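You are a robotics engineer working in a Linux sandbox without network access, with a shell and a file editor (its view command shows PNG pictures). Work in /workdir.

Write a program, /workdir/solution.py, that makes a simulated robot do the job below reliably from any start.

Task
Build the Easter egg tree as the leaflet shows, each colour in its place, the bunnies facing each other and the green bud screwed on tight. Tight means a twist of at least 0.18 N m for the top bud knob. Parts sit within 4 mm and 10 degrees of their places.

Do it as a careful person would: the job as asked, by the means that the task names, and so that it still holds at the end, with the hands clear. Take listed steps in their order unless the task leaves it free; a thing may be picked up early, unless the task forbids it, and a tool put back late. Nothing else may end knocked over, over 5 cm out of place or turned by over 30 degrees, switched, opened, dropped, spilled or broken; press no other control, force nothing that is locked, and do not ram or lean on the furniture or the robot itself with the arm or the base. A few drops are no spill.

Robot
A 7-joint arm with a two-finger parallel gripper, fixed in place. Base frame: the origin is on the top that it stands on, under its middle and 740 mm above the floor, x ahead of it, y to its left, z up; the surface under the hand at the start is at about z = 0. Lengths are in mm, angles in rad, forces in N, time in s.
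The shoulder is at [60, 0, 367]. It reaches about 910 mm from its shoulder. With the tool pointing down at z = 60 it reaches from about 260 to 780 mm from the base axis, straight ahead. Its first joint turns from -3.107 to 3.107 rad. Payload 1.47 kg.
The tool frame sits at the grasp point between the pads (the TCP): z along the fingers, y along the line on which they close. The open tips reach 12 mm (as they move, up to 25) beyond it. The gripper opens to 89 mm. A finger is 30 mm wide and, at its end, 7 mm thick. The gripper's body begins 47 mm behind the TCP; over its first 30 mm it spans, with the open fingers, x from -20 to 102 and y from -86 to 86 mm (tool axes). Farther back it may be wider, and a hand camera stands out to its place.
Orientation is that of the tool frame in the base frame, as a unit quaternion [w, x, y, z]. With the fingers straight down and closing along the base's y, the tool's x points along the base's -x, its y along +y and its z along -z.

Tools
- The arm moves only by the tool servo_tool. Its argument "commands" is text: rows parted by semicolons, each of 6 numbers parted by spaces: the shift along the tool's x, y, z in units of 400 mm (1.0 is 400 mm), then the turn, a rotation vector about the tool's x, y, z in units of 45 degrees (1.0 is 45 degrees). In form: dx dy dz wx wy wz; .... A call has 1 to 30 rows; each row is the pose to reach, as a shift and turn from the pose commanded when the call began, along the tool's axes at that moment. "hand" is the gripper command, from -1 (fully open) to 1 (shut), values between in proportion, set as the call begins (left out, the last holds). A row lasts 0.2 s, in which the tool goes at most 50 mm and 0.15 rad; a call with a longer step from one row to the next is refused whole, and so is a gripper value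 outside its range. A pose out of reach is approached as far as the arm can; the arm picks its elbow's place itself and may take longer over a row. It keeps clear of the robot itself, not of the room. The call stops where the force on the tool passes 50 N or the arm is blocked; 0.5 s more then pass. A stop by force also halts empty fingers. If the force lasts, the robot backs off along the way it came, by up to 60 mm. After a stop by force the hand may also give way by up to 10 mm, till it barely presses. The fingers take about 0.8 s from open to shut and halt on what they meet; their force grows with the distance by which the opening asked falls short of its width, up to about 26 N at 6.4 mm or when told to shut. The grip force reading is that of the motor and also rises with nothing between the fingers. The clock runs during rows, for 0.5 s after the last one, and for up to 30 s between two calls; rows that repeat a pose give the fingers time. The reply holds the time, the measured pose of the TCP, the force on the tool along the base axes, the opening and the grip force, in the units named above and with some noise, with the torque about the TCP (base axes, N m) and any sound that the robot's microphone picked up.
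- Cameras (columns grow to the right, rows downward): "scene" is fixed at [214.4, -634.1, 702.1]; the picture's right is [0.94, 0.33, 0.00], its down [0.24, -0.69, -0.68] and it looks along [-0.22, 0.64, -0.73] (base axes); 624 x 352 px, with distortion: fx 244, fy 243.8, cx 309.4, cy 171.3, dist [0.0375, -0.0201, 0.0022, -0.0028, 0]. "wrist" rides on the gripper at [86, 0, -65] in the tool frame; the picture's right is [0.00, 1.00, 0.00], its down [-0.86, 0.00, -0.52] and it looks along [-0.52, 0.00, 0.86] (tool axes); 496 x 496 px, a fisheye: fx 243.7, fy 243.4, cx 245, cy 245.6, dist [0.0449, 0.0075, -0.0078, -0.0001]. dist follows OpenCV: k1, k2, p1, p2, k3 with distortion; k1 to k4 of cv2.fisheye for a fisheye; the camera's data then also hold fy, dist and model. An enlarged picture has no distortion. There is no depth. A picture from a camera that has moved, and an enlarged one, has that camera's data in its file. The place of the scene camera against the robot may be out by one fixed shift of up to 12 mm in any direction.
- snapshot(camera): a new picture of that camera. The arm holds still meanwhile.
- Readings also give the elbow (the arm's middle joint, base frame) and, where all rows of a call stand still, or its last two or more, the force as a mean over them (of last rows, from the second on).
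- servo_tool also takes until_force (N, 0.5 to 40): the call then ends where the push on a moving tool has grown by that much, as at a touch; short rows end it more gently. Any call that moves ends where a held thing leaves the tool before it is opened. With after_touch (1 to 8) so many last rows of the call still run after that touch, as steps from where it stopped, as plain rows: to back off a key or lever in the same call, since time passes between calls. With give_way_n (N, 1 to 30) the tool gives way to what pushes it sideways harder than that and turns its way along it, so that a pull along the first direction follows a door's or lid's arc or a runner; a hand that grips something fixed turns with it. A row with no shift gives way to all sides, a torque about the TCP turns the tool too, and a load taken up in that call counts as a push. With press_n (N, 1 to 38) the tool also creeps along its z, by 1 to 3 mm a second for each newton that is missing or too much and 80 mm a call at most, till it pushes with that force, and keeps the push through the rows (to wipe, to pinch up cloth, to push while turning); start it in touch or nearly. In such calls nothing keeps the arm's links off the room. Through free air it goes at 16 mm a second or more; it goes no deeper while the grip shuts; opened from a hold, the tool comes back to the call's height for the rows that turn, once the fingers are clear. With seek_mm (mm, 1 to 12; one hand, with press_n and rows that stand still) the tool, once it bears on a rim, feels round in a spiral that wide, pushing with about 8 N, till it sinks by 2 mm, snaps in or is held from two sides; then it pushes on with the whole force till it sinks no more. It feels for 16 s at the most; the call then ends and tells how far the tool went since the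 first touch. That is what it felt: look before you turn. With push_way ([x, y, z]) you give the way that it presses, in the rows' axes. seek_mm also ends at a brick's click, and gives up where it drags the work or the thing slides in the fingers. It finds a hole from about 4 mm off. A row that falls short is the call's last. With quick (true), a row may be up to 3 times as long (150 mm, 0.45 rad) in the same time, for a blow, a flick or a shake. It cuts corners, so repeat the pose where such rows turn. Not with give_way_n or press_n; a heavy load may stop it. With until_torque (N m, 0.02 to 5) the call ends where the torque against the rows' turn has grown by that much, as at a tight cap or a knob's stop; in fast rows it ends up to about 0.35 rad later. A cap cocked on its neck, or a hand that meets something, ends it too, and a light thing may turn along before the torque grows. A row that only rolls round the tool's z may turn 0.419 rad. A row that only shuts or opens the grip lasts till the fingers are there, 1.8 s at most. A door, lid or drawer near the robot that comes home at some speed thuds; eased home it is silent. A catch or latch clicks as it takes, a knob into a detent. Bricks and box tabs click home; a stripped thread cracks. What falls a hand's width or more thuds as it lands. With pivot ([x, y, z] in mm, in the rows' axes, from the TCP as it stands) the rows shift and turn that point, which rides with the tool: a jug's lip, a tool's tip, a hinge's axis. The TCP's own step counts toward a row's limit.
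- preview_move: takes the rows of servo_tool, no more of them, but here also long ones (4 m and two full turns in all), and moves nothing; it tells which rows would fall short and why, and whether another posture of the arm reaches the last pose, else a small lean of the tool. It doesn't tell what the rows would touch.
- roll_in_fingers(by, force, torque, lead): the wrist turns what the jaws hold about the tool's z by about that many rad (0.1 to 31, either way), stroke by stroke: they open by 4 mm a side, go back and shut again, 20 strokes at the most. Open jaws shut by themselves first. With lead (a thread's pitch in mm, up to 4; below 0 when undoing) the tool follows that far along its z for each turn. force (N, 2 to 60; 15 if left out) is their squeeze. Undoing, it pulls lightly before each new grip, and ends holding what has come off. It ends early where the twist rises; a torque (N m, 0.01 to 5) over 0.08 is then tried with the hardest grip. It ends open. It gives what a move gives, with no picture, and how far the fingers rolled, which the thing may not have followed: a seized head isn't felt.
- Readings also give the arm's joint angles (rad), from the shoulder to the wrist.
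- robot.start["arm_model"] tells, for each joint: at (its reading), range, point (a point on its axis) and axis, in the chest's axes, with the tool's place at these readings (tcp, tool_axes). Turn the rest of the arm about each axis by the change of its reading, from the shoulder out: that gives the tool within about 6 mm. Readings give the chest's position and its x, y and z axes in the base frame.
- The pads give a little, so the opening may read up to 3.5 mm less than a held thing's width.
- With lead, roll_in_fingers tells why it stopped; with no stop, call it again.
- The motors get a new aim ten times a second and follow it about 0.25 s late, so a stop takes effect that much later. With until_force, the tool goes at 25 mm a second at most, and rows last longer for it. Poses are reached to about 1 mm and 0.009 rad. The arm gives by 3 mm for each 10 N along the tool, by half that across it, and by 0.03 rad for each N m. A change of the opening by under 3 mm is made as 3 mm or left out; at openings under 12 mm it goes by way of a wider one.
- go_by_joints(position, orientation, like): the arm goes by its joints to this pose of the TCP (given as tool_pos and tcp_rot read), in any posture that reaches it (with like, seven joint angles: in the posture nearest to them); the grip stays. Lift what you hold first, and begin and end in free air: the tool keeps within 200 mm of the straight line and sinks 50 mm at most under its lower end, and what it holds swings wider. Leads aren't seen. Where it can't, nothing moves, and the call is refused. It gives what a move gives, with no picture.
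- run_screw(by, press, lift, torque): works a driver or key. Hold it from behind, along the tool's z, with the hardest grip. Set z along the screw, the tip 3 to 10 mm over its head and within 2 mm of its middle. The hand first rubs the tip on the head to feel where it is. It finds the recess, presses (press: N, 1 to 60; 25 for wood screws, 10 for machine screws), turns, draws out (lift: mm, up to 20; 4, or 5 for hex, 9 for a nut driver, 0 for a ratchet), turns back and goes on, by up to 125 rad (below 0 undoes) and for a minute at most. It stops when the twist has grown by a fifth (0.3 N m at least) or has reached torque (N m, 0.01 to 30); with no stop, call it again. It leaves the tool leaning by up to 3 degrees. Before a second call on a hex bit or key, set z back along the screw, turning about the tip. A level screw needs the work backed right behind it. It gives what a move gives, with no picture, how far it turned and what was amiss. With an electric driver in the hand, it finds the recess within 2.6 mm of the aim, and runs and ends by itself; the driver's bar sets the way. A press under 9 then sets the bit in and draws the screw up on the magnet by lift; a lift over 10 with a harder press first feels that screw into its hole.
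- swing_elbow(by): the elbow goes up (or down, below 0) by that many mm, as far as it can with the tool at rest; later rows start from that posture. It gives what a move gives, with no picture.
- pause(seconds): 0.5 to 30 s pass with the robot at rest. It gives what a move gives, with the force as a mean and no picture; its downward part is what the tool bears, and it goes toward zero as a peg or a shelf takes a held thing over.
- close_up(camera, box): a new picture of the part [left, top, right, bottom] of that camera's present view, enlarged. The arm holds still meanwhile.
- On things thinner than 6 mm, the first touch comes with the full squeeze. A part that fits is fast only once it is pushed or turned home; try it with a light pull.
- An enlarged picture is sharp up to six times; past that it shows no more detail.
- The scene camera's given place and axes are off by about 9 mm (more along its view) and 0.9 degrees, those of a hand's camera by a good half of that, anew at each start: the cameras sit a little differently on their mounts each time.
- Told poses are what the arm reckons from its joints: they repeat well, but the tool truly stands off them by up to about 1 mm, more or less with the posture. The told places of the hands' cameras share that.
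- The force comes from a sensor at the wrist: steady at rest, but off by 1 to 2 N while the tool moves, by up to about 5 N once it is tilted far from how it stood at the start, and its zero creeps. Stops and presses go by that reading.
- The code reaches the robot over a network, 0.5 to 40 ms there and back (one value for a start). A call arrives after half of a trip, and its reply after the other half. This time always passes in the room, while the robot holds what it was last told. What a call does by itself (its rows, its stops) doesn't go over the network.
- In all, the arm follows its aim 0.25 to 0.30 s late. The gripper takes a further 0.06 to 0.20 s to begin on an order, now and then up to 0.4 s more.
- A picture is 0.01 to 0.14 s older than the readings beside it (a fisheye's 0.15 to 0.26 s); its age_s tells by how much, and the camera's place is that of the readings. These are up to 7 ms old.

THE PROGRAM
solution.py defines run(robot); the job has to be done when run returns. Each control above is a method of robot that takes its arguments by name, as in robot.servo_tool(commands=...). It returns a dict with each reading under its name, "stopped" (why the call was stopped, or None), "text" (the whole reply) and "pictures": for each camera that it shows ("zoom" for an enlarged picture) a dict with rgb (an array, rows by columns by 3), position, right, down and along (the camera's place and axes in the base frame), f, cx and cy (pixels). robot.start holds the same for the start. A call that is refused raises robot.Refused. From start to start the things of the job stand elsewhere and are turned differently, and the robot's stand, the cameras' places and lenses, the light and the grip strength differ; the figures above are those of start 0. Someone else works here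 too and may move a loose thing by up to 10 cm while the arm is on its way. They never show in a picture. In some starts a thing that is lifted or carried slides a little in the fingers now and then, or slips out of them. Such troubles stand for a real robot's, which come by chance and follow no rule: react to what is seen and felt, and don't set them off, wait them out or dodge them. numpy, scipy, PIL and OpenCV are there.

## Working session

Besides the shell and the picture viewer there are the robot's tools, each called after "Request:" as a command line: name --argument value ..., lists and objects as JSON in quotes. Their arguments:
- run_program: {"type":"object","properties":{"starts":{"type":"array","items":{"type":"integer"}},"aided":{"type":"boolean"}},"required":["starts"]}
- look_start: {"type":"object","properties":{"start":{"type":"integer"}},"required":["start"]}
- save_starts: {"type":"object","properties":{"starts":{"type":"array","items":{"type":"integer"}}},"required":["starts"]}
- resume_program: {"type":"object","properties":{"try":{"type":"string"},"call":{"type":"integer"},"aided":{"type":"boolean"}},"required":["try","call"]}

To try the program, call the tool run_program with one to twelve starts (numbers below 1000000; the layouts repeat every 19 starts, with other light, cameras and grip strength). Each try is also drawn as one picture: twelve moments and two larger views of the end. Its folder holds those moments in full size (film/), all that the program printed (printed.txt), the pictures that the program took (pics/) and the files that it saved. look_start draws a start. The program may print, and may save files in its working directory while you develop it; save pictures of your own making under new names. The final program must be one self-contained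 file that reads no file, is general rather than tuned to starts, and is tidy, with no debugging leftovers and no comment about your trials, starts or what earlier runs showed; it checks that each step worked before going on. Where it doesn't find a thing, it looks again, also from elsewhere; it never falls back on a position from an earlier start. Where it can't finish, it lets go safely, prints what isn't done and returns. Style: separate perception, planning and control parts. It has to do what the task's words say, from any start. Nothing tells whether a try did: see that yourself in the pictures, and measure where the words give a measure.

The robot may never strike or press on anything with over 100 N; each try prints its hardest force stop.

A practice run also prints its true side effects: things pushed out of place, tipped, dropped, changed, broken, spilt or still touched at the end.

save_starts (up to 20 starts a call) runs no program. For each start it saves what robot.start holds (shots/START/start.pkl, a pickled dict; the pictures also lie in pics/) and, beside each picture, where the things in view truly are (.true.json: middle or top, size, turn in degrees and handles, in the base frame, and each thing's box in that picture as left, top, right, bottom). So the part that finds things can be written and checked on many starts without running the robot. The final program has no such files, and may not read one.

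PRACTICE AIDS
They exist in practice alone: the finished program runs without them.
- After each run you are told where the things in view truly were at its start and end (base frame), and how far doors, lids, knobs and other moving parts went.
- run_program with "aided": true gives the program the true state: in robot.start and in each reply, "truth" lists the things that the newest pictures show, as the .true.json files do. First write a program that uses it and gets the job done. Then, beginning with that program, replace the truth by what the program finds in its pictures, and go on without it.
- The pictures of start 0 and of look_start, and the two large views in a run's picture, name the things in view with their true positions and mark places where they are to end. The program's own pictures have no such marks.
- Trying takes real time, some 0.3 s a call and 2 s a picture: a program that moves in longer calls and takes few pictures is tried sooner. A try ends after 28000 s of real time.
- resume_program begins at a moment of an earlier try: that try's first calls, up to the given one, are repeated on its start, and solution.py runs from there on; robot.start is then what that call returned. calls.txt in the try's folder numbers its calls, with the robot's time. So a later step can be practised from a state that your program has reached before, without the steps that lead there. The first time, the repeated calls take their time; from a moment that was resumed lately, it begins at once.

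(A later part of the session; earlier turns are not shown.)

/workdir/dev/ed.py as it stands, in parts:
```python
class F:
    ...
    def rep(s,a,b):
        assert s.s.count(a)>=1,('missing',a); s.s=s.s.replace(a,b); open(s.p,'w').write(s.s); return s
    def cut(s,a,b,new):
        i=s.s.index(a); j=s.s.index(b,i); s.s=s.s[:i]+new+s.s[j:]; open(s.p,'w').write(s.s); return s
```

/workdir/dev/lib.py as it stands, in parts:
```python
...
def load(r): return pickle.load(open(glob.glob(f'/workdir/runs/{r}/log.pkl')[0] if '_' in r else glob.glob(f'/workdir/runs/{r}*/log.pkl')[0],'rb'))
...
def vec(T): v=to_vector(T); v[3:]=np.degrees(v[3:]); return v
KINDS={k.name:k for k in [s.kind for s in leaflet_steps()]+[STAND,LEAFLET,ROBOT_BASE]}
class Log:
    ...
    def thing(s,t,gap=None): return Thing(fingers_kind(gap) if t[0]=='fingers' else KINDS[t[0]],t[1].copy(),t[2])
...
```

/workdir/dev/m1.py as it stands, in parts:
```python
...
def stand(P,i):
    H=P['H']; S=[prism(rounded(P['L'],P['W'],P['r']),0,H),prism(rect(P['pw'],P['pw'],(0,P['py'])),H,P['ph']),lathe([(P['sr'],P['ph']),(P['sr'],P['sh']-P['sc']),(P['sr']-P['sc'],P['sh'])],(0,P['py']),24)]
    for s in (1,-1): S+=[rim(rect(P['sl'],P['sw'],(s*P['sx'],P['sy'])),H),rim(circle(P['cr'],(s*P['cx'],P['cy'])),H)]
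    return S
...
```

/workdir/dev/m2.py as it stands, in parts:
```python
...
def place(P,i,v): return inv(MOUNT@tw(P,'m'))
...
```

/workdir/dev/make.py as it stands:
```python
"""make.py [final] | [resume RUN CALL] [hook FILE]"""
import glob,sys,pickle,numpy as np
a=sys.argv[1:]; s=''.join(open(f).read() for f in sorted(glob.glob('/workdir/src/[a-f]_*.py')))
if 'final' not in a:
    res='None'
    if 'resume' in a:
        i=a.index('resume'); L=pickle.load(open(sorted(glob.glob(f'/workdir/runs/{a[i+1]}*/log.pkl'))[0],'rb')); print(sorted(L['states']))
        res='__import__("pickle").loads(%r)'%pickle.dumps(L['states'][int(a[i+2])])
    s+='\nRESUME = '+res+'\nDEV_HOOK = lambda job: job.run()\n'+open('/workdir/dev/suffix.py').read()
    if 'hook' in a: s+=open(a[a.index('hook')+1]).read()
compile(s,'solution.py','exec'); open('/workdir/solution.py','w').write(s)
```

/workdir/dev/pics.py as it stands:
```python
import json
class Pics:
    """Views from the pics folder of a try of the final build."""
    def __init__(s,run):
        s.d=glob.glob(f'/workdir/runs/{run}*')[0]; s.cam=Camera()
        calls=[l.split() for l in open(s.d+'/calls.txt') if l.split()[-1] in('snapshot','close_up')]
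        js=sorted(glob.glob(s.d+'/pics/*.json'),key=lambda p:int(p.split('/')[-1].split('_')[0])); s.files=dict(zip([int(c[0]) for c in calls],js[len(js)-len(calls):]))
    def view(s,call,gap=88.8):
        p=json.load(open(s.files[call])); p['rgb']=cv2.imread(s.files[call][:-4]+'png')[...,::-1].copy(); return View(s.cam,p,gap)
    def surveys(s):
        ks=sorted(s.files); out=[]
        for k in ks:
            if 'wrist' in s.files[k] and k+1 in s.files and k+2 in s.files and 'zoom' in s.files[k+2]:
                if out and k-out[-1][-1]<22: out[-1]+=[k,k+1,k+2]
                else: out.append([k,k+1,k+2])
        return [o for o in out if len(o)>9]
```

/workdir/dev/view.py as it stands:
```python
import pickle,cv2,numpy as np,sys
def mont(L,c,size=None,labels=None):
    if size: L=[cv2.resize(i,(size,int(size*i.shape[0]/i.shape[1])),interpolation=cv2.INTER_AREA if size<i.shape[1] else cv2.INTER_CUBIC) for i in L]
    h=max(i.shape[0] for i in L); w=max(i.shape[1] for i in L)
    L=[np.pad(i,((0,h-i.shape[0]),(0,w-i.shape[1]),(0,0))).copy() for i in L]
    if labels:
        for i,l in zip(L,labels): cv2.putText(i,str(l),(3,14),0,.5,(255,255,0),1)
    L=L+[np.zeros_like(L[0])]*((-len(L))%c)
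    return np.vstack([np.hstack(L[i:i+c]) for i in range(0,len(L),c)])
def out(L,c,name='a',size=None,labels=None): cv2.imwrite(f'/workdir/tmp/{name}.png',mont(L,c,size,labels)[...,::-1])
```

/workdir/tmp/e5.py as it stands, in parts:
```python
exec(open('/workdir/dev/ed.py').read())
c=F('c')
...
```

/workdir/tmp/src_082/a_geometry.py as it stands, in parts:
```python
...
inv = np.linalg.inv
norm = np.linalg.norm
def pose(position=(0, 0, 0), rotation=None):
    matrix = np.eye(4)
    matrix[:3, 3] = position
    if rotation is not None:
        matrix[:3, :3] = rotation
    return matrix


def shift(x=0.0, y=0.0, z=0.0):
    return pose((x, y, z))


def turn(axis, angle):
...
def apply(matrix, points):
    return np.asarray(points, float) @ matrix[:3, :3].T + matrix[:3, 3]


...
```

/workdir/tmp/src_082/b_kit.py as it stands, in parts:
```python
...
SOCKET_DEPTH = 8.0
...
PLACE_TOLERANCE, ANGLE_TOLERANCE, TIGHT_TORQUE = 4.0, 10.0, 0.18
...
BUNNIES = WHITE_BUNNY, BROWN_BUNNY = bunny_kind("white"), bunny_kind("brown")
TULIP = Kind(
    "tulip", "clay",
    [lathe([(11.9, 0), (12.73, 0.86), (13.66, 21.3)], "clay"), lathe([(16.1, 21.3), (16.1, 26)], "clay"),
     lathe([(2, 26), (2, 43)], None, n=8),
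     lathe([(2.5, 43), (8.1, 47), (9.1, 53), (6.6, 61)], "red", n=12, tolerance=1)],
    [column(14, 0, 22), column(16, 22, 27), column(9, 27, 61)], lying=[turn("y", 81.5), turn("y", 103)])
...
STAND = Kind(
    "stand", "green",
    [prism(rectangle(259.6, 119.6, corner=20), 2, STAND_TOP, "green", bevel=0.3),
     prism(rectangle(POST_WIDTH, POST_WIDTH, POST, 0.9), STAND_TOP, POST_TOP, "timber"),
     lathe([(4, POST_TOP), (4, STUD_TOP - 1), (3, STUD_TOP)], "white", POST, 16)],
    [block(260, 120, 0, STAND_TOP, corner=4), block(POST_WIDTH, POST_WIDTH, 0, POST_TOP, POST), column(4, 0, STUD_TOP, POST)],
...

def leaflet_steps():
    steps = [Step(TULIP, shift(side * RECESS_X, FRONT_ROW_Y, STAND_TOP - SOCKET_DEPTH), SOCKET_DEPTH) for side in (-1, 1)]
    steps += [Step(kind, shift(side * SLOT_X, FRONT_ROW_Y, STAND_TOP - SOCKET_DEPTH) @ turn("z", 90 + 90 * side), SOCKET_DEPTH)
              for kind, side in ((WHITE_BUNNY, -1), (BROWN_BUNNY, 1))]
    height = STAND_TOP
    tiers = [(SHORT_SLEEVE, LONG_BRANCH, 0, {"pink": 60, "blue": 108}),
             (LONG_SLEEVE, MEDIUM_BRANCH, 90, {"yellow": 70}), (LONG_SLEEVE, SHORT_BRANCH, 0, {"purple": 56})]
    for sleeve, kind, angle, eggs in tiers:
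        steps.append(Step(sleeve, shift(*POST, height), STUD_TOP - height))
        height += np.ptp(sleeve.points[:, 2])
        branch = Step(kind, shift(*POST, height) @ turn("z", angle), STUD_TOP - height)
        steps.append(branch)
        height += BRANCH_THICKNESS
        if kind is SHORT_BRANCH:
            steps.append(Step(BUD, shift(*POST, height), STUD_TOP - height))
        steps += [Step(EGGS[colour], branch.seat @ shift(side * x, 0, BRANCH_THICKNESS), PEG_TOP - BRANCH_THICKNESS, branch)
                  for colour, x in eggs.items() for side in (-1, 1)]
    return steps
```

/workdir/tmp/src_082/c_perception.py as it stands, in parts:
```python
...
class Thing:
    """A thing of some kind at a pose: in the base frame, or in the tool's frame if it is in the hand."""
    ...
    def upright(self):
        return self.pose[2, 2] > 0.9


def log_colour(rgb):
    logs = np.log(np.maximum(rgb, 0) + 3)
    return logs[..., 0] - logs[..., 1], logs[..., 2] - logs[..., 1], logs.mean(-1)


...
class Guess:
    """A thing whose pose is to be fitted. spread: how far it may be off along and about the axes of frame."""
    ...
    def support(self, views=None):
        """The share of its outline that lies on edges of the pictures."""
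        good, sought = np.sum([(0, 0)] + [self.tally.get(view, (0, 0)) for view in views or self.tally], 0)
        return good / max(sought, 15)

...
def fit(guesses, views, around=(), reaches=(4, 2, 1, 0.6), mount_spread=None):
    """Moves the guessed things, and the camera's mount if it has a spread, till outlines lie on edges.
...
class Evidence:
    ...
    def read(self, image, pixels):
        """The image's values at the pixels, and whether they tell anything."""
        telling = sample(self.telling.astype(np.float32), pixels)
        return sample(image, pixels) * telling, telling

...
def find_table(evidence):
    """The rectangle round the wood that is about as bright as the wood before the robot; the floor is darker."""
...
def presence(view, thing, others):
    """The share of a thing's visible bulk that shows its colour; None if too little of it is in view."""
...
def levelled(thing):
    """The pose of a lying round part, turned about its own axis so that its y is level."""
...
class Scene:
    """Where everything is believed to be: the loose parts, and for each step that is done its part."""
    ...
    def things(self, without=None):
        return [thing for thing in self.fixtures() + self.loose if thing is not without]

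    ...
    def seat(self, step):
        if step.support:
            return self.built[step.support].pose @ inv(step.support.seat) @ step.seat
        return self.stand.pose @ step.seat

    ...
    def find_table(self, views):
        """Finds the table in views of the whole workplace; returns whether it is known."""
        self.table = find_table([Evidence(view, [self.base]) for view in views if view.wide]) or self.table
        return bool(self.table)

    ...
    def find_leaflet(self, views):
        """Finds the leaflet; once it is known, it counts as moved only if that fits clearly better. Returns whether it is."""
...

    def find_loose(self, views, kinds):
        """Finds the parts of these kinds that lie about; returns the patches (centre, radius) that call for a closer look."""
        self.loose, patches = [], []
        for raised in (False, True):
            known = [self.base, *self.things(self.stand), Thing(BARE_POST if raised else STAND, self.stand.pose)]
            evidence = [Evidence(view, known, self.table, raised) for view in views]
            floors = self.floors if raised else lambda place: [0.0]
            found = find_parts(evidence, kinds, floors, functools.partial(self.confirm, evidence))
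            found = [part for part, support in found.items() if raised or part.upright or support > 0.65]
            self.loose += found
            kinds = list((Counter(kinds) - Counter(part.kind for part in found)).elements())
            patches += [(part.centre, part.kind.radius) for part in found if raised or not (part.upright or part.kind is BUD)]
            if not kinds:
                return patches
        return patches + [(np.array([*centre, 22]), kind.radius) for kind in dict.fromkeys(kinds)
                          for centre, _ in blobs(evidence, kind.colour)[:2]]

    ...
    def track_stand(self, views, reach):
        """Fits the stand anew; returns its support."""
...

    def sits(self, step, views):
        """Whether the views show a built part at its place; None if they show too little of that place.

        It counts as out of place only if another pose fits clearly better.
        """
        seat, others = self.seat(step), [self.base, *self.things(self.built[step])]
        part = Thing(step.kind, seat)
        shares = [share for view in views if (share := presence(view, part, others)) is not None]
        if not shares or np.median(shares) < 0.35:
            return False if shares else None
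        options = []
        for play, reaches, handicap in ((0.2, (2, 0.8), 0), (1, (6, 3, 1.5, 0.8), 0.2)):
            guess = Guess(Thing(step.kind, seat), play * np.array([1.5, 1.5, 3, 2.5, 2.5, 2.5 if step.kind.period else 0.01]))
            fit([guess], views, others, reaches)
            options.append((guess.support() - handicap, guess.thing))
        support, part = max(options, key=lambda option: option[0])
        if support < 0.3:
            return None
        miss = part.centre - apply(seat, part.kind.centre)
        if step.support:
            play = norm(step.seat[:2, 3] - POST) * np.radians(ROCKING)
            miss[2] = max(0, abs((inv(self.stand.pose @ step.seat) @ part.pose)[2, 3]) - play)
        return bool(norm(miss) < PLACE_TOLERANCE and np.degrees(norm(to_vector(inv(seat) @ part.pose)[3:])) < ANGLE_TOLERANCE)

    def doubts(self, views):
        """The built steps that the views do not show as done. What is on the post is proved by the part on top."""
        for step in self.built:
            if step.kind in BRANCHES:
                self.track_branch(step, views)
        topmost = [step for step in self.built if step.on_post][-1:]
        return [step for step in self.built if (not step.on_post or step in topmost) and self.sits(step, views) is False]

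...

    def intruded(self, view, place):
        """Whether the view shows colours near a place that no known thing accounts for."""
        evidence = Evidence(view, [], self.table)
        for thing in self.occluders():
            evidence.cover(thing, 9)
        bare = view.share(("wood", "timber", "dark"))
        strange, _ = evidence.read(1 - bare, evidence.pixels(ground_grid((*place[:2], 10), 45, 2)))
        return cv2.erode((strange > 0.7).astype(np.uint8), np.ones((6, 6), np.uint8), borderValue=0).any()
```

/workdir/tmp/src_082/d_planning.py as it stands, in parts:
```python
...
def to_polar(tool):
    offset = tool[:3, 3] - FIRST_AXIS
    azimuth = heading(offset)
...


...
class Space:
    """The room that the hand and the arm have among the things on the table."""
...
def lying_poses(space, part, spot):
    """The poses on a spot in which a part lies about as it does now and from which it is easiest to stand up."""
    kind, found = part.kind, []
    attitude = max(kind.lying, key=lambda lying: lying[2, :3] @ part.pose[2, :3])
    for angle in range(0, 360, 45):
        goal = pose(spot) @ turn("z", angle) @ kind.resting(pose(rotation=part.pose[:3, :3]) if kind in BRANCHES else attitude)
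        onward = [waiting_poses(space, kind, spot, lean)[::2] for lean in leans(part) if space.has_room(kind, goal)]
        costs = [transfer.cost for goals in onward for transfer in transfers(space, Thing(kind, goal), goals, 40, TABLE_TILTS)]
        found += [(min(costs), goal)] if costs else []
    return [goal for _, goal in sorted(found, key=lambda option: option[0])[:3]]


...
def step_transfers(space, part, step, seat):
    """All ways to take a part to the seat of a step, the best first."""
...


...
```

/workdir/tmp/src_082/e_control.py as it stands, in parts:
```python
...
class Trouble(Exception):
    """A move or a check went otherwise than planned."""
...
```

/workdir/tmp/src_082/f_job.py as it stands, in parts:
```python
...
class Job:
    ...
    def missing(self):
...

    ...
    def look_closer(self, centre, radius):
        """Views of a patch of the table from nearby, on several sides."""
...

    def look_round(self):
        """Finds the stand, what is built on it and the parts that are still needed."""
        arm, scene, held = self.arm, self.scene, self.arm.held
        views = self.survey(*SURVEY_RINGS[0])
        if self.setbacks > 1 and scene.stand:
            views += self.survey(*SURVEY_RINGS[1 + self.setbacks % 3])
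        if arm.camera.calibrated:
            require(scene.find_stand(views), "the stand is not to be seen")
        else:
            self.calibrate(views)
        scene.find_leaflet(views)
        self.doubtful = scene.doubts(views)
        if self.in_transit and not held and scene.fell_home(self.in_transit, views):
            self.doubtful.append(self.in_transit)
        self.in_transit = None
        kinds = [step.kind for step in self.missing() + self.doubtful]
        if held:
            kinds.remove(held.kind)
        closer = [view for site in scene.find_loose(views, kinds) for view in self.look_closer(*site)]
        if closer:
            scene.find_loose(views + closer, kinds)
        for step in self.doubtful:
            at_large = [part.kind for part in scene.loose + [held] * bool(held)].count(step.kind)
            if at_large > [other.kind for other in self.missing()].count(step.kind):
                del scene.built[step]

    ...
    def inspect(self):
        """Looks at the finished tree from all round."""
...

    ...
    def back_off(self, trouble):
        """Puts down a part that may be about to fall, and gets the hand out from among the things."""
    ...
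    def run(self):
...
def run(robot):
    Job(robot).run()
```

View /workdir/tmp/a.png

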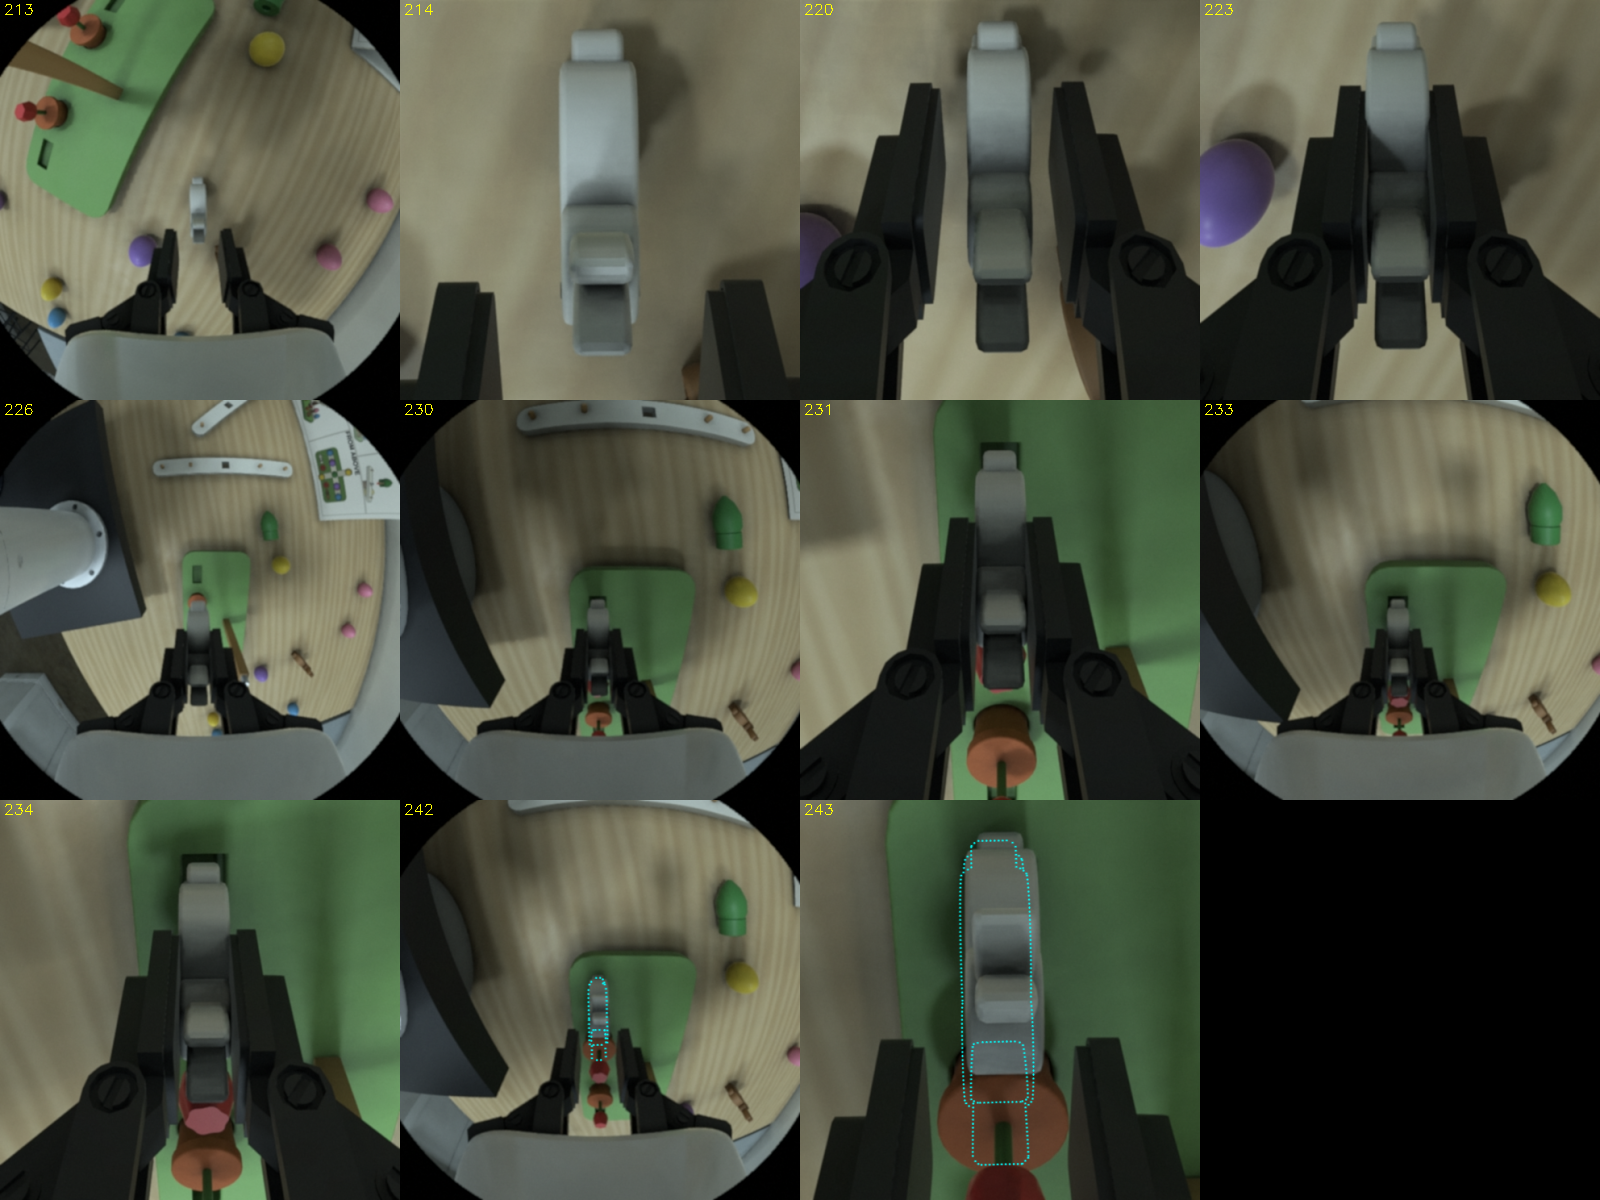

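```bash
cd /workdir; cat dev/suffix.py; ls -d runs/*/log.pkl | wc -l; ls -d runs/*/log.pkl | tail -50 | tr '\n' ' '; nproc; cat dev/h_again.py; cat dev/h_slip.py
```

```text
# ---- DEV LOGGING (not in the final file)
import pickle, time, traceback, os, sys
np.set_printoptions(precision=1, suppress=True, linewidth=170)
LOG = dict(calls=[], pics=[], fits=[], notes=[], states={})
def _vec(T): v = to_vector(T); v[3:] = np.degrees(v[3:]); return v
def note(*a):
    LOG['notes'].append('[%d] ' % len(LOG['calls']) + ' '.join(str(x) for x in a))
USUAL = ('stops so far', 'out of reach, approached as far as the arm can: row 1', 'clock', 'tool_pos', 'tcp_rot', 'contact_force', 'ft_torque', 'finger_gap', 'grip_force', 'joint', 'elbow', 'chest', 'mean force', 'stopped', 'fingers rolled', 'strokes')
class Recorder:
    def __init__(s, robot): s.r = robot; s.start = robot.start; s.Refused = robot.Refused
    def __getattr__(s, name):
        def call(**kw):
            t = time.time(); reply = getattr(s.r, name)(**kw)
            for k, p in reply.get('pictures', {}).items():
                p['index'] = len(LOG['pics']); LOG['pics'].append({**p, 'rgb': cv2.imencode('.png', p['rgb'])[1].tobytes(), 'call': len(LOG['calls']) + 1})
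            LOG['calls'].append((name, kw, {k: v for k, v in reply.items() if k != 'pictures'}, time.time() - t))
            if name not in ('snapshot', 'close_up', 'preview_move'):
                odd = [l for l in reply['text'].split('\n') if not l.startswith(USUAL)]
                if odd: note('ODD', odd)
            return reply
        return call
_fit = fit
def _th(t): return (t.kind.name, t.pose.copy(), t.in_hand)
def fit(guesses, views, around=(), reaches=(4, 2, 1, 0.6), mount_spread=None):
    e0 = views[0].camera.error if views else None
    _fit(guesses, views, around, reaches, mount_spread)
    who = sys._getframe(1).f_code.co_name
    LOG['fits'].append(dict(who=who, call=len(LOG['calls']), views=[(v.picture['index'], v.gap) for v in views], around=[_th(t) for t in [*around, *(views[-1].hand[1:] if views else [])] if all(t is not g.thing for g in guesses)],
        reaches=reaches, e0=e0, error=views[0].camera.error, wood=views[0].camera.wood,
        guesses=[dict(thing=_th(g.thing), first=g.first, frame=g.frame, spread=g.spread, support=g.support(), views=g.views and [v.picture['index'] for v in g.views]) for g in guesses]))
    g = guesses[-1]
    if sys._getframe(2).f_code.co_name not in ('find_loose', 'confirm') and who != 'find_loose':
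        d = _vec(inv(g.frame) @ g.thing.pose @ inv(g.first) @ g.frame); wide = who in ('attempt', 'track_branch', 'sits')
        note(' #%d' % (len(LOG['fits']) - 1), who, g.thing.kind.name, d, 's%.2f' % g.support(), '!' * bool(not wide and who not in ('find_stand', 'find_leaflet', 'calibrate') and (g.support() < 0.7 or norm(d[:3]) > (4.5 if who == 'locate' else 2.5))))
_presence = presence
def presence(view, thing, others):
    r = _presence(view, thing, others)
    if r is not None: note(' #p%d presence' % view.picture['index'], thing.kind.name, '%.2f' % r, '')
    return r
def _wrap(cls, name, after=None):
    f = getattr(cls, name)
    def g(self, *a, **k):
        try: r = f(self, *a, **k)
        except Trouble as e:
            if not getattr(e, 'noted', 0): e.noted = 1; note('TROUBLE in', name, e)
            raise
        if after: after(self, r, *a, **k)
        return r
    setattr(cls, name, g)
def _state(job):
    s = job.scene
    return dict(table=(s.table.frame, s.table.half), leaflet=s.leaflet.pose, stand=s.stand.pose, loose=[_th(t) for t in s.loose], built={job.steps.index(k): t.pose for k, t in s.built.items()},
                error=job.arm.camera.error, wood=job.arm.camera.wood, offset=job.arm.offset, held=job.arm.held and _th(job.arm.held), grip_gap=job.arm.grip_gap, release_gap=job.arm.release_gap, tight=(job.bud_grasp, job.bud_twist))
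def _keep(job, *a, **k): LOG['states'][len(LOG['calls'])] = _state(job)
KINDS = {k.name: k for k in [s.kind for s in leaflet_steps()] + [STAND, LEAFLET, ROBOT_BASE]}
def restore(job, st):
    s = job.scene; s.table = Table(*st['table']); s.leaflet = Thing(LEAFLET, st['leaflet']); s.stand = Thing(STAND, st['stand'])
    s.loose = [Thing(KINDS[n], p) for n, p, _ in st['loose']]; s.built = {job.steps[i]: Thing(job.steps[i].kind, p) for i, p in st['built'].items()}
    job.arm.camera.error, job.arm.camera.wood, job.arm.camera.calibrated = st['error'], st['wood'], True; job.bud_grasp, job.bud_twist = st['tight'] if isinstance(st.get('tight'), tuple) else (None, None)
    if st.get('held'): job.arm.held, job.arm.grip_gap = Thing(KINDS[st['held'][0]], st['held'][1], True), st['grip_gap']; job.arm.release_gap = st.get('release_gap', st['grip_gap'] + 10)
def _chosen(job, t, *a, **k):
    if t: note('plan', t.part.kind.name, '' if t.part.upright else 'LYING', 'c%.1f' % t.cost, 'hold', t.hold.point, np.round(to_polar(t.start @ t.grasp)[:5]).astype(int), np.round(to_polar(t.goal @ t.grasp)[:5]).astype(int), '!' * bool(t.cost > 12))
    else: note('plan none of', len(a[0]))
_wrap(Job, 'choose', _chosen)
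_wrap(Job, 'look_round', lambda j, r: (note('LOOKED mount', _vec(j.arm.camera.error), 'found', len(j.scene.loose), 'of', len(j.missing()), [t.kind.name for t in j.scene.loose if not t.upright]), _keep(j)))
_wrap(Job, 'build', lambda j, r, s: (note('BUILT', s.kind.name, ''), _keep(j)))
_wrap(Job, 'take', lambda j, r, t: note('taken gap', j.arm.gap, ''))
_wrap(Job, 'work')
_wrap(Job, 'inspect')
_wrap(Job, 'put_down', lambda j, r, g: (note('PUT DOWN', j.scene.loose[-1].kind.name), _keep(j)))
_wrap(Arm, 'feel', lambda a, r, way, steps, force, **k: note('feel', force, r, a.tool[:3, 3], LOG['calls'][-1][2]['contact_force'], '!' * (force > 5)))
_wrap(Arm, 'twist', lambda a, r: note('twist %.3f' % r, 'grip', max(c[2].get('grip_force', 0) for c in LOG['calls'][-5:])))
_wrap(Job, 'insert', lambda j, r, s, p: note('home' if r else 'NO WAY IN', s.kind.name, (inv(j.scene.seat(s)) @ j.arm.tool @ j.arm.held.pose)[:3, 3], '' if r else '!'))
_wrap(Arm, 'command', lambda a, r, name, **k: name != 'servo_tool' and note(name, r, a.told, LOG['calls'][-1][2].get('fingers rolled', ''), '' if name != 'roll_in_fingers' else '.'))
_track_held = Scene.track_held
def _track(self, held, views, play):
    first = held.pose; r = _track_held(self, held, views, play); d = _vec(held.pose @ inv(first)); m = norm(apply(held.pose, held.kind.centre) - apply(first, held.kind.centre))
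    if m > 1.2 or norm(d[3:]) > 3 or r < 0.7: note('SLID', held.kind.name, '%.1f mm %.1f deg s%.2f' % (m, norm(d[3:]), r))
    return r
Scene.track_held = _track
_wrap(Scene, 'track_branch', lambda s, r, step, v: note('branch', step.kind.name, _vec(inv(s.seat(step)) @ s.built[step].pose), 's%.2f' % r, '!' * bool(r < 0.7)))
_wrap(Scene, 'doubts', lambda s, r, v: r and note('DOUBTS', [x.kind.name for x in r]))
_wrap(Job, 'unwind' if 0 else 'free_hand')
if RESUME:
    _look = Job.look_round
    def _first(j): restore(j, RESUME); _keep(j); Job.look_round = _look
    Job.look_round = _first
def run(robot):
    t0 = time.time(); job = None
    try:
        job = Job(Recorder(robot)); DEV_HOOK(job)
    except Exception as e:
        note('EXC', traceback.format_exc()[-700:] if not isinstance(e, Trouble) else e); print(LOG['notes'][-1])
    try: _keep(job)
    except Exception: pass
    print('%d calls %d pics %.0fs (robot %.0fs)' % (len(LOG['calls']), len(LOG['pics']), time.time() - t0, sum(c[3] for c in LOG['calls'])))
    pickle.dump(LOG, open('log.pkl', 'wb')); open('notes.txt', 'w').write('\n'.join(LOG['notes']) + '\n')

_free_run = Space.free_run
def _fr(self, joints, tools):
    r = _free_run(self, joints, tools)
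    if r < len(tools): note('CUT', r, 'of', len(tools), joints, '!')
    return r
Space.free_run = _fr
_stand_move = stand_move
def stand_move(scene, steps, trapped, worth):
    r = _stand_move(scene, steps, trapped, worth)
    if r: note('MOVE STAND', r[0][:2, 3] - scene.stand.pose[:2, 3], _vec(inv(scene.stand.pose) @ r[0])[5].round(), '!')
    return r
_wrap(Job, 'place_stand', _keep)
_wrap(Scene, 'sits', lambda s, r, step, v: r is not True and note('SITS', step.kind.name, r, '!' * (r is False)))
148
runs/059_start112/log.pkl runs/060_start112/log.pkl runs/061_start117/log.pkl runs/061_start118/log.pkl runs/061_start119/log.pkl runs/061_start120/log.pkl runs/061_start121/log.pkl runs/061_start122/log.pkl runs/061_start123/log.pkl runs/062_start119/log.pkl runs/063_start124/log.pkl runs/063_start125/log.pkl runs/063_start126/log.pkl runs/063_start127/log.pkl runs/063_start128/log.pkl runs/063_start129/log.pkl runs/064_start130/log.pkl runs/064_start131/log.pkl runs/064_start132/log.pkl runs/064_start133/log.pkl runs/064_start134/log.pkl runs/064_start135/log.pkl runs/065_start136/log.pkl runs/065_start137/log.pkl runs/065_start138/log.pkl runs/065_start139/log.pkl runs/065_start140/log.pkl runs/065_start153/log.pkl runs/065_start154/log.pkl runs/066_start141/log.pkl runs/066_start142/log.pkl runs/066_start143/log.pkl runs/066_start144/log.pkl runs/066_start145/log.pkl runs/066_start146/log.pkl runs/066_start147/log.pkl runs/068_start151/log.pkl runs/069_start150/log.pkl runs/069_start162/log.pkl runs/071_start160/log.pkl runs/071_start190/log.pkl runs/071_start191/log.pkl runs/071_start192/log.pkl runs/071_start194/log.pkl runs/074_start179/log.pkl runs/075_start162/log.pkl runs/075_start179/log.pkl runs/079_start183/log.pkl runs/080_start183/log.pkl runs/081_start183/log.pkl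 2

def DEV_HOOK(job):
    job.look_round(); job.setbacks = 1; job.back_off(Trouble())
    job.run()

def DEV_HOOK(job):
    rng = np.random.default_rng(int(job.arm.robot.start['pictures']['wrist']['rgb'].astype(np.int64).sum()))
    chosen = {job.steps[i] for i in rng.choice(len(job.steps), 4, replace=False)}
    line_up = job.line_up
    def slipping(step, symmetry):
        if step in chosen:
            chosen.remove(step); arm = job.arm
            for _ in range(10):
                tool = shift(*rng.normal(0, 18, 2), rng.uniform(0, 15)) @ arm.tool
                if job.space().clearance(tool, arm.gap + 12, arm.load) > 6: arm.line_to(tool); break
            name = arm.held.kind.name; note('DROPPED', name, apply(inv(job.scene.stand.pose), apply(arm.tool, arm.held.centre)).round())
            arm.held = None; arm.set_gap(arm.gap + 8)
            raise Trouble(f'the {name} has slipped out of the hand')
        line_up(step, symmetry)
    job.line_up = slipping; job.SETBACKS_IN_A_ROW = 5
    job.run()
```

```bash
cd /workdir; cat > dev/t200c.py <<'E'
exec(open('/workdir/dev/lib.py').read()); exec(open('/workdir/dev/pics.py').read())
P=Pics('083_start200'); sp,P.cam.error,P.cam.wood=pickle.load(open('/workdir/tmp/s200.pkl','rb')); P.cam.calibrated=True
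S=P.surveys(); steps=leaflet_steps(); st=steps[2]
def scene(n):
    sc=Scene(); sc.stand=Thing(STAND,sp)
    for s in steps[:n]: sc.built[s]=Thing(s.kind,sc.seat(s))
    return sc
sets={'release':(3,[P.view(k,24) for k in (242,243)]),'survey1':(4,[P.view(k,26) for k in S[1]]),'survey2':(14,[P.view(k,40) for k in S[2]]),
 'end':(len(steps),[P.view(k+j,g) for k,g in zip((1168,1173,1179,1184,1190,1196),(45,30,15,15,15,15)) for j in (0,1) if k+j in P.files])}
for name,(n,views) in sets.items():
    sc=scene(n); sc.track_stand(views,3); seat=sc.seat(st); others=[sc.base,*sc.things(sc.built[st])]
    print(name,len(views),'sits',sc.sits(st,views),[round(float(p),2) for v in views if (p:=presence(v,Thing(st.kind,seat),others)) is not None])
    for play,reaches,ang in ((.2,(2,.8),0),(1,(6,3,1.5,.8),0),(1,(6,3,1.5,.8),-15),(1,(6,3,1.5,.8),-28),(1,(6,3,1.5,.8),15),(1,(6,3,1.5,.8),28)):
        t=time.time(); g=Guess(Thing(st.kind,seat@shift(0,0,8)@turn('y',ang)@shift(0,0,-8+15*abs(np.sin(np.radians(ang))))),play*np.array([1.5,1.5,3,2.5,2.5,2.5])); fit([g],views,others,reaches)
        print('  ',play,ang,'%.2f'%g.support(),vec(inv(seat)@g.thing.pose),'%.1fs'%(time.time()-t))
E
python3 dev/t200c.py
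```

```text
release 2 sits True [0.7, 0.66]
   0.2 0 0.45 [-0.91  0.1   0.48  0.25  0.63 -0.27] 0.0s
   1 0 0.53 [ 2.16 -1.6  -2.57 -2.35 -4.38 -3.03] 0.1s
   1 -15 0.67 [ -0.31  -0.02   2.54  -0.17 -15.26  -0.44] 0.1s
   1 -28 0.75 [  3.18   1.37  12.23   1.49 -30.01   1.01] 0.1s
   1 15 0.48 [-4.83 -0.55  7.19 -0.72 11.74 -0.9 ] 0.1s
   1 28 0.34 [-3.93 -0.39 10.18 -0.29 30.4   0.21] 0.1s
survey1 30 sits True [0.67, 0.74, 0.91, 0.95, 0.73, 0.7, 0.89, 0.87, 0.99, 1.0, 1.0, 0.99]
   0.2 0 0.35 [-0.21  0.6  -0.73  0.48  0.23 -0.36] 0.2s
   1 0 0.38 [ 1.35  0.8  -4.72  0.5  -0.79 -1.  ] 0.4s
   1 -15 0.61 [  5.7    0.62   4.57   0.19 -21.18  -0.75] 0.4s
   1 -28 0.78 [  8.68   0.67   7.5    0.09 -32.47  -0.67] 0.4s
   1 15 0.42 [-5.74  0.93  3.07  1.23 17.21  1.43] 0.4s
   1 28 0.36 [-4.21  0.71  8.26  0.99 32.74  1.36] 0.5s
survey2 30 sits True [0.72, 0.68, 0.0, 0.74, 0.72, 0.93, 0.92, 0.99, 0.99, 0.98, 0.99]
   0.2 0 0.39 [-0.18  0.51 -0.63  0.51  0.35 -0.2 ] 0.3s
   1 0 0.41 [-1.59  1.57 -4.88  1.75  1.17  2.91] 0.6s
   1 -15 0.57 [  4.13   0.45   2.71   1.17 -19.3    0.61] 0.5s
   1 -28 0.75 [  8.65   0.16   7.94   0.17 -32.16  -0.18] 0.5s
   1 15 0.40 [-5.09  0.38  5.17  1.65 16.88  4.04] 0.6s
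   1 28 0.36 [-3.71  0.52 10.91  0.67 33.46 -0.36] 0.6s
end 11 sits True [1.0, 1.0, 0.99, 0.72, 0.7, 0.96, 0.96, 0.97, 0.97, 0.73, 0.7]
   0.2 0 0.36 [ 0.07  0.5  -0.76  0.41  0.08 -0.21] 0.2s
   1 0 0.42 [-0.31  0.21 -4.85 -0.43  0.26 -2.25] 0.4s
   1 -15 0.52 [  5.59   1.75   4.07   2.08 -21.26   0.68] 0.4s
   1 -28 0.77 [  8.33   0.65   7.44   0.11 -32.08  -0.38] 0.5s
   1 15 0.31 [-5.21  0.6   1.82  0.77 16.64  0.67] 0.5s
   1 28 0.34 [-2.5   0.66 10.9   0.79 32.38  0.21] 0.5s
```

```bash
cd /workdir; cat > dev/t_sits.py <<'E'
exec(open('/workdir/dev/lib.py').read())
runs=[p.split('/')[-2] for p in sorted(glob.glob('/workdir/runs/0[5-8]*/log.pkl'))][-60:][int(sys.argv[1])::2]
rows=[]; t0=time.time()
for r in runs:
    if time.time()-t0>420: break
    G=Log(r)
    for f in G.fits:
        g=f['guesses'][0]; name=g['thing'][0]
        if f['who']!='sits' or len(f['reaches'])!=2 or not('bunny' in name or name=='tulip'): continue
        if len(f['views'])>14 and np.random.rand()>.4: continue
        G.cam.error=f['error']; views=[G.view(i) for i,_ in f['views']]; around=[G.thing(t) for t in f['around'] if not t[2]]; kind=KINDS[name]; seat=g['first']
        res=[]
        for az,ang in ([(0,a) for a in (-30,-15,15,30)] if kind.period else [(az,22) for az in range(0,360,60)]):
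            start=seat@turn('z',az)@shift(0,0,8)@turn('y',ang)@shift(0,0,-8+15*abs(np.sin(np.radians(ang))))@turn('z',-az)
            q=Guess(Thing(kind,start),np.array([1.5,1.5,3,2.5,2.5,2.5 if kind.period else .01])); fit([q],views,around,(6,3,1.5,.8))
            d=vec(inv(seat)@q.thing.pose)
            if norm(d[3:])>10: res.append((q.support(),az,ang,norm(d[3:])))
        b=max(res,default=(0,0,0,0)); rows.append((r,f['call'],name,len(views),g['support'],*b))
    G.cache.clear()
pickle.dump(rows,open(f'/workdir/tmp/sits{sys.argv[1]}.pkl','wb'))
E
(OMP_NUM_THREADS=1 python3 dev/t_sits.py 0 & OMP_NUM_THREADS=1 python3 dev/t_sits.py 1; wait); python3 - <<'E'
import pickle,numpy as np
R=pickle.load(open('/workdir/tmp/sits0.pkl','rb'))+pickle.load(open('/workdir/tmp/sits1.pkl','rb')); print(len(R),len({r[0] for r in R}))
for name in ('white bunny','brown bunny','tulip'):
  for lo,hi in ((1,2),(3,14),(15,99)):
    Q=[r for r in R if r[2]==name and lo<=r[3]<=hi]
    if Q: print(name,lo,len(Q),'seat',np.percentile([r[4] for r in Q],[0,5,25,50,100]).round(2),'margin',np.percentile([r[5]-r[4] for r in Q],[50,90,97,100]).round(2))
for r in sorted(R,key=lambda r:r[4]-r[5])[:14]: print(r[:4],np.round(r[4:],2))
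E
```

```text
420 40
white bunny 1 34 seat [0.87 0.88 0.92 0.95 0.98] margin [-0.18 -0.11 -0.09 -0.07]
white bunny 3 25 seat [0.74 0.74 0.78 0.81 0.87] margin [-0.25 -0.17 -0.16 -0.16]
white bunny 15 42 seat [0.7  0.74 0.77 0.8  0.88] margin [-0.26 -0.2  -0.16 -0.15]
brown bunny 1 35 seat [0.84 0.85 0.92 0.95 0.98] margin [-0.17 -0.1  -0.09 -0.09]
brown bunny 3 25 seat [0.77 0.77 0.79 0.83 0.89] margin [-0.25 -0.19 -0.17 -0.16]
brown bunny 15 32 seat [0.31 0.73 0.79 0.81 0.87] margin [-0.25 -0.19 -0.1   0.08]
tulip 1 71 seat [0.83 0.85 0.87 0.9  0.98] margin [-0.47 -0.4  -0.35 -0.32]
tulip 3 50 seat [0.82 0.86 0.89 0.91 0.94] margin [-0.38 -0.33 -0.31 -0.27]
tulip 15 106 seat [0.74 0.84 0.87 0.89 0.96] margin [-0.38 -0.32 -0.27 -0.26]
('064_start132', 1312, 'brown bunny', 30) [ 0.31  0.39  0.   30.   34.2 ]
('065_start140', 368, 'white bunny', 2) [  0.91   0.84   0.   -15.    22.11]
('057_start113', 505, 'brown bunny', 2) [  0.95   0.86   0.   -15.    11.89]
('065_start137', 290, 'brown bunny', 2) [  0.93   0.83   0.   -15.    20.28]
('065_start139', 215, 'white bunny', 2) [  0.95   0.86   0.   -15.    20.84]
('064_start133', 818, 'white bunny', 2) [ 0.87  0.78  0.   15.   16.16]
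('063_start125', 615, 'brown bunny', 2) [ 0.85  0.75  0.   15.   17.13]
('064_start130', 363, 'brown bunny', 2) [  0.96   0.86   0.   -15.    20.69]
('065_start153', 295, 'brown bunny', 2) [ 0.84  0.73  0.   15.   15.25]
('061_start118', 355, 'brown bunny', 2) [  0.92   0.82   0.   -15.    21.58]
('064_start132', 607, 'brown bunny', 2) [  0.93   0.83   0.   -15.    13.98]
('061_start122', 215, 'white bunny', 2) [  0.95   0.85   0.   -15.    21.3 ]
('066_start141', 230, 'white bunny', 2) [  0.93   0.82   0.   -15.    18.5 ]
('057_start114', 255, 'brown bunny', 2) [ 0.88  0.76  0.   15.   13.21]
```

```bash
cd /workdir; grep -E '^\[(12[0-9][0-9]|13[0-9][0-9])\]' runs/064_start132/notes.txt | grep -E 'TROUBLE|DOUBT|LOOKED|SITS|sits|track_stand|plan' | head -40; cat runs/064_start132/printed.txt | cut -c1-200; cat dev/ed.py
```

```text
[1215]  #744 track_stand stand [-1.1  0.4  1.   0.2 -0.  -0.2] s0.97 
[1218]  #750 track_stand stand [-0.   0.  -0.   0.  -0.1  0. ] s0.98 
[1228]  #757 sits pink egg [-0.4  0.3  0.8 -0.1  0.1 -0. ] s0.99 
[1228]  #758 sits pink egg [-0.4  0.9  1.4 -1.4  0.3 -0. ] s0.99 
[1232] plan pink egg  c2.0 hold (0, 0, 16.5) [-56 380  31 -19 -12] [-15 223  90 -77 -10] 
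[1253] TROUBLE in build the pink egg has slipped out of the hand
[1312]  #763 track_stand stand [-0.5 -0.5 -0.5 -0.1  0.1  0.1] s0.89 
[1312]  #767 sits tulip [-0.   0.1  0.8 -0.1  0.2 -0. ] s0.88 
[1312]  #768 sits tulip [-0.1 -0.1  1.5 -0.1  0.6 -0. ] s0.92 
[1312]  #769 sits tulip [-0.  -0.1  1.   0.2  0.2  0. ] s0.86 
[1312]  #770 sits tulip [-0.  -0.6  2.9  0.4  0.6  0. ] s0.89 
[1312]  #771 sits white bunny [-0.2  0.   0.8  0.1 -0.3  0. ] s0.77 
[1312]  #772 sits white bunny [-0.5 -0.2  1.4  0.3 -0.5  0.1] s0.83 
[1312]  #773 sits brown bunny [-0.3  0.  -0.3  0.5  0.4  0.1] s0.31 
[1312]  #774 sits brown bunny [ 0.5  0.8  1.2  2.9  1.9 -1.2] s0.36 
[1312]  #775 sits long branch [ 0.1  0.2  0.1 -1.8 -0.3  0.9] s0.94 
[1312]  #776 sits long branch [ 0.2  0.4 -0.  -1.9 -0.2  0.9] s0.96 
[1312]  #777 sits pink egg [-0.4 -0.1  0.9 -0.2 -0.2  0. ] s0.94 
[1312]  #778 sits pink egg [-0.6 -0.3  1.2 -0.4 -1.7 -0. ] s0.94 
[1312] SITS pink egg False !
[1323] LOOKED mount [-2.5  0.9  0.2 -0.4 -0.4  0.1] found 12 of 12 ['bud', 'pink egg']
[1323] plan none of 0
[1323] plan none of 0
[1323] plan none of 0
[1323] plan none of 0
[1323] plan none of 0
[1323] plan none of 0
[1323] plan none of 0
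[1323] plan none of 0
[1323] plan none of 0
[1323] plan none of 0
[1323] plan none of 0
[1323] plan none of 0
[1323] plan none of 0
[1323] plan none of 0
[1323] plan none of 0
[1323] plan none of 0
[1323] plan none of 0
[1323] plan none of 0
[1323] plan none of 0
Setback: the tulip is not where it was.
Setback: a move fell short.
Setback: the brown bunny found no way in.
Setback: the short sleeve has slipped out of the hand.
Setback: the short sleeve sits too badly in the hand.
Setback: the short sleeve is stuck on its way home.
Setback: the pink egg has slipped out of the hand.
Setback: no pink egg can be brought to its place.
Setback: no pink egg can be brought to its place.
Setback: no pink egg can be brought to its place.
Setback: no pink egg can be brought to its place.
Not done: pink egg, blue egg, blue egg, long sleeve, medium branch, yellow egg, yellow egg, long sleeve, short branch, bud, purple egg, purple egg, tightening the bud
1715 calls 658 pics 2125s (robot 753s)
class F:
    def __init__(s,c):
        import glob; s.p=glob.glob(f'/workdir/src/{c}_*.py')[0]; s.s=open(s.p).read()
    def rep(s,a,b):
        assert s.s.count(a)>=1,('missing',a); s.s=s.s.replace(a,b); open(s.p,'w').write(s.s); return s
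    def cut(s,a,b,new):
        i=s.s.index(a); j=s.s.index(b,i); s.s=s.s[:i]+new+s.s[j:]; open(s.p,'w').write(s.s); return s
```

```bash
cd /workdir; python3 - <<'E'
exec(open('/workdir/dev/ed.py').read())
F('b').rep('''def leaflet_steps():''','''def askew_poses(kind):
    """The poses, from its seat, in which a part may lean in its socket with one edge of its foot on the rim."""
    if kind in BUNNIES:
        tilts = [(way, angle) for way in (0, 180) for angle in (15, 30)]
    else:
        tilts = [(way, 22) for way in range(0, 360, 60) if kind is TULIP]
    return [turn("z", way) @ shift(0, 0, SOCKET_DEPTH) @ turn("y", angle) @ shift(0, 0, angle / 4 - SOCKET_DEPTH)
            @ turn("z", -way) for way, angle in tilts]


def leaflet_steps():''')
c=F('c')
c.rep('''        return self.pose[2, 2] > 0.9

''','''        return self.pose[2, 2] > 0.9

    @property
    def askew(self):
        return self.pose[2, 2] < np.cos(np.radians(ANGLE_TOLERANCE))

''')
c.cut('''    def sits(self, step, views):''','''        miss = part.centre - apply(seat, part.kind.centre)''','''    def colour_at(self, step, views):
        """How much of the place of a step shows the colour of its part; None if the views show too little of that place."""
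        part, others = Thing(step.kind, self.seat(step)), [self.base, *self.things(self.built.get(step))]
        shares = [share for view in views if (share := presence(view, part, others)) is not None]
        return np.median(shares) if shares else None

    def fit_at(self, step, views):
        """The best fit (support, part) at the place of a step; a pose off the seat has to fit clearly better."""
        seat, others = self.seat(step), [self.base, *self.things(self.built.get(step))]
        spread = np.array([1.5, 1.5, 3, 2.5, 2.5, 2.5 if step.kind.period else 0.01])

        def attempt(start, play, reaches, handicap):
            guess = Guess(Thing(step.kind, start), play * spread)
            fit([guess], views, others, reaches)
            return guess.support() - handicap, guess.thing

        options = [attempt(seat, 0.2, (2, 0.8), 0), attempt(seat, 1, (6, 3, 1.5, 0.8), 0.2)]
        if options[0][0] < 0.85:
            leaning = [attempt(seat @ lean, 1, (6, 3, 1.5, 0.8), 0.05) for lean in askew_poses(step.kind)]
            options += [(support, part) for support, part in leaning if support > 0.5 and part.askew]
        return max(options, key=lambda option: option[0])

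    def sits(self, step, views):
        """Whether the views show a built part at its place; None if they show too little of that place."""
        seat, colour = self.seat(step), self.colour_at(step, views)
        if colour is None or colour < 0.35:
            return None if colour is None else False
        support, part = self.fit_at(step, views)
        if support < 0.3:
            return None
''')
c.rep('''    def intruded(self, view, place):''','''    def find_askew(self, steps, views):
        """The parts that lean in the sockets of these steps; those steps no longer count as built."""
        self.loose, found = [], []
        for step in steps:
            if askew_poses(step.kind) and (self.colour_at(step, views) or 0) > 0.2:
                support, part = self.fit_at(step, views)
                if support > 0.5 and part.askew:
                    self.built.pop(step, None)
                    found.append(Thing(part.kind, levelled(part)))
        return found

    def intruded(self, view, place):''')
c.rep('''    def find_loose(self, views, kinds):
        """Finds the parts of these kinds that lie about; returns the patches (centre, radius) that call for a closer look."""
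        self.loose, patches = [], []
''','''    def find_loose(self, views, kinds, askew):
        """Finds the parts of these kinds that lie about; returns the patches (centre, radius) that call for a closer look."""
        self.loose, patches = list(askew), []
''')
f=F('f')
f.cut('''        kinds = [step.kind for step in self.missing() + self.doubtful]''','''        for step in self.doubtful:
            at_large''','''        askew = scene.find_askew(self.missing() + self.doubtful, views)
        self.doubtful = [step for step in self.doubtful if step in scene.built]
        known = Counter(part.kind for part in askew + [held] * bool(held))
        kinds = list((Counter(step.kind for step in self.missing() + self.doubtful) - known).elements())
        closer = [view for site in scene.find_loose(views, kinds, askew) for view in self.look_closer(*site)]
        if closer:
            scene.find_loose(views + closer, kinds, askew)
''')
E
grep -n "find_loose" -r src dev/suffix.py | cut -c1-150
cat > dev/t200d.py <<'E'
exec(open('/workdir/dev/lib.py').read()); exec(open('/workdir/dev/pics.py').read())
P=Pics('083_start200'); sp,P.cam.error,P.cam.wood=pickle.load(open('/workdir/tmp/s200.pkl','rb')); P.cam.calibrated=True
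S=P.surveys(); steps=leaflet_steps(); st=steps[2]
def scene(n):
    sc=Scene(); sc.stand=Thing(STAND,sp)
    for s in steps[:n]: sc.built[s]=Thing(s.kind,sc.seat(s))
    return sc
sets={'release':(3,[P.view(k,24) for k in (242,243)]),'survey1':(4,[P.view(k,26) for k in S[1]]),'survey2':(14,[P.view(k,40) for k in S[2]]),
 'end':(len(steps),[P.view(k+j,g) for k,g in zip((1168,1173,1179,1184,1190,1196),(45,30,15,15,15,15)) for j in (0,1) if k+j in P.files])}
v=sets['survey1'][1]; s0=scene(4); s0.find_table(v); s0.find_leaflet(v); states={}
for name,(n,views) in sets.items():
    sc=scene(n); sc.table,sc.leaflet=s0.table,s0.leaflet; sc.track_stand(views,3); t=time.time()
    states[{'release':243,'end':1200}.get(name,n)]=dict(table=(sc.table.frame,sc.table.half),leaflet=sc.leaflet.pose,stand=sc.stand.pose,loose=[],built={steps.index(k):t.pose for k,t in sc.built.items()},error=P.cam.error,wood=P.cam.wood,held=None,tight=(np.eye(4),0.3) if name=='end' else None)
    d=sc.doubts(views); print(name,[s.kind.name for s in d]); a=sc.find_askew(d+steps[n:],views); print([(p.kind.name,vec(inv(sc.seat(st))@p.pose)) for p in a],'%.1fs'%(time.time()-t))
    for p in a:
        t=time.time(); sc.loose=a; T=step_transfers(Space(sc.things(p),sc.table),p,st,sc.seat(st)); print('  transfers',len(T),[(round(x.cost,1),to_polar(x.start@x.grasp).round(),to_polar(x.goal@x.grasp).round()) for x in T[:2]],'%.1fs'%(time.time()-t))
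pickle.dump(dict(states=states),open('/workdir/runs/083_start200/log.pkl','wb'))
E
python3 dev/t200d.py
```

```text
src/c_perception.py:643:    def find_loose(self, views, kinds, askew):
src/f_job.py:106:        closer = [view for site in scene.find_loose(views, kinds, askew) for view in self.look_closer(*site)]
src/f_job.py:108:            scene.find_loose(views + closer, kinds, askew)
dev/suffix.py:34:    if sys._getframe(2).f_code.co_name not in ('find_loose', 'confirm') and who != 'find_loose':
release ['white bunny']
[('white bunny', array([  5.01,  -0.27,   2.39,  -0.36, -19.31,  -0.42]))] 1.1s
  transfers 22 [(np.float64(6.5), array([-26., 191.,  55., -74.,  74.,  -2.]), array([-29., 193.,  58., -72.,  55.,  -0.])), (np.float64(7.3), array([-27., 191.,  58., -74.,  64.,  -1.]), array([-29., 194.,  60., -72.,  45.,  -0.]))] 0.2s
survey1 ['white bunny']
[('white bunny', array([  7.58,   0.34,   6.22,  -0.01, -32.09,  -0.5 ]))] 7.2s
  transfers 18 [(np.float64(7.0), array([-25., 190.,  55., -77.,  77.,  -0.]), array([-30., 193.,  59., -72.,  45.,  -0.])), (np.float64(7.3), array([-26., 190.,  57., -76.,  67.,  -0.]), array([-30., 194.,  60., -71.,  35.,  -0.]))] 0.2s
survey2 ['white bunny']
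[('white bunny', array([  7.28,   0.25,   8.55,   0.18, -32.33,   0.05]))] 14.0s
  transfers 0 [] 0.0s
end ['white bunny']
[('white bunny', array([  6.67,   0.75,   7.1 ,   0.2 , -30.48,  -0.37]))] 14.3s
  transfers 0 [] 0.1s
```

```bash
cd /workdir; cat > dev/h_askew.py <<'E'

def DEV_HOOK(job):
    job.look_round(); job.setbacks = 1; job.back_off(Trouble())
    build = job.build
    def until(step):
        if step is job.steps[4]: job.inspect(); raise KeyboardInterrupt
        build(step)
    job.build = until
    try: job.run()
    except KeyboardInterrupt: pass
E
python3 dev/make.py resume 083_start200 243 hook dev/h_askew.py
```

```text
[4, 14, 243, 1200]
```

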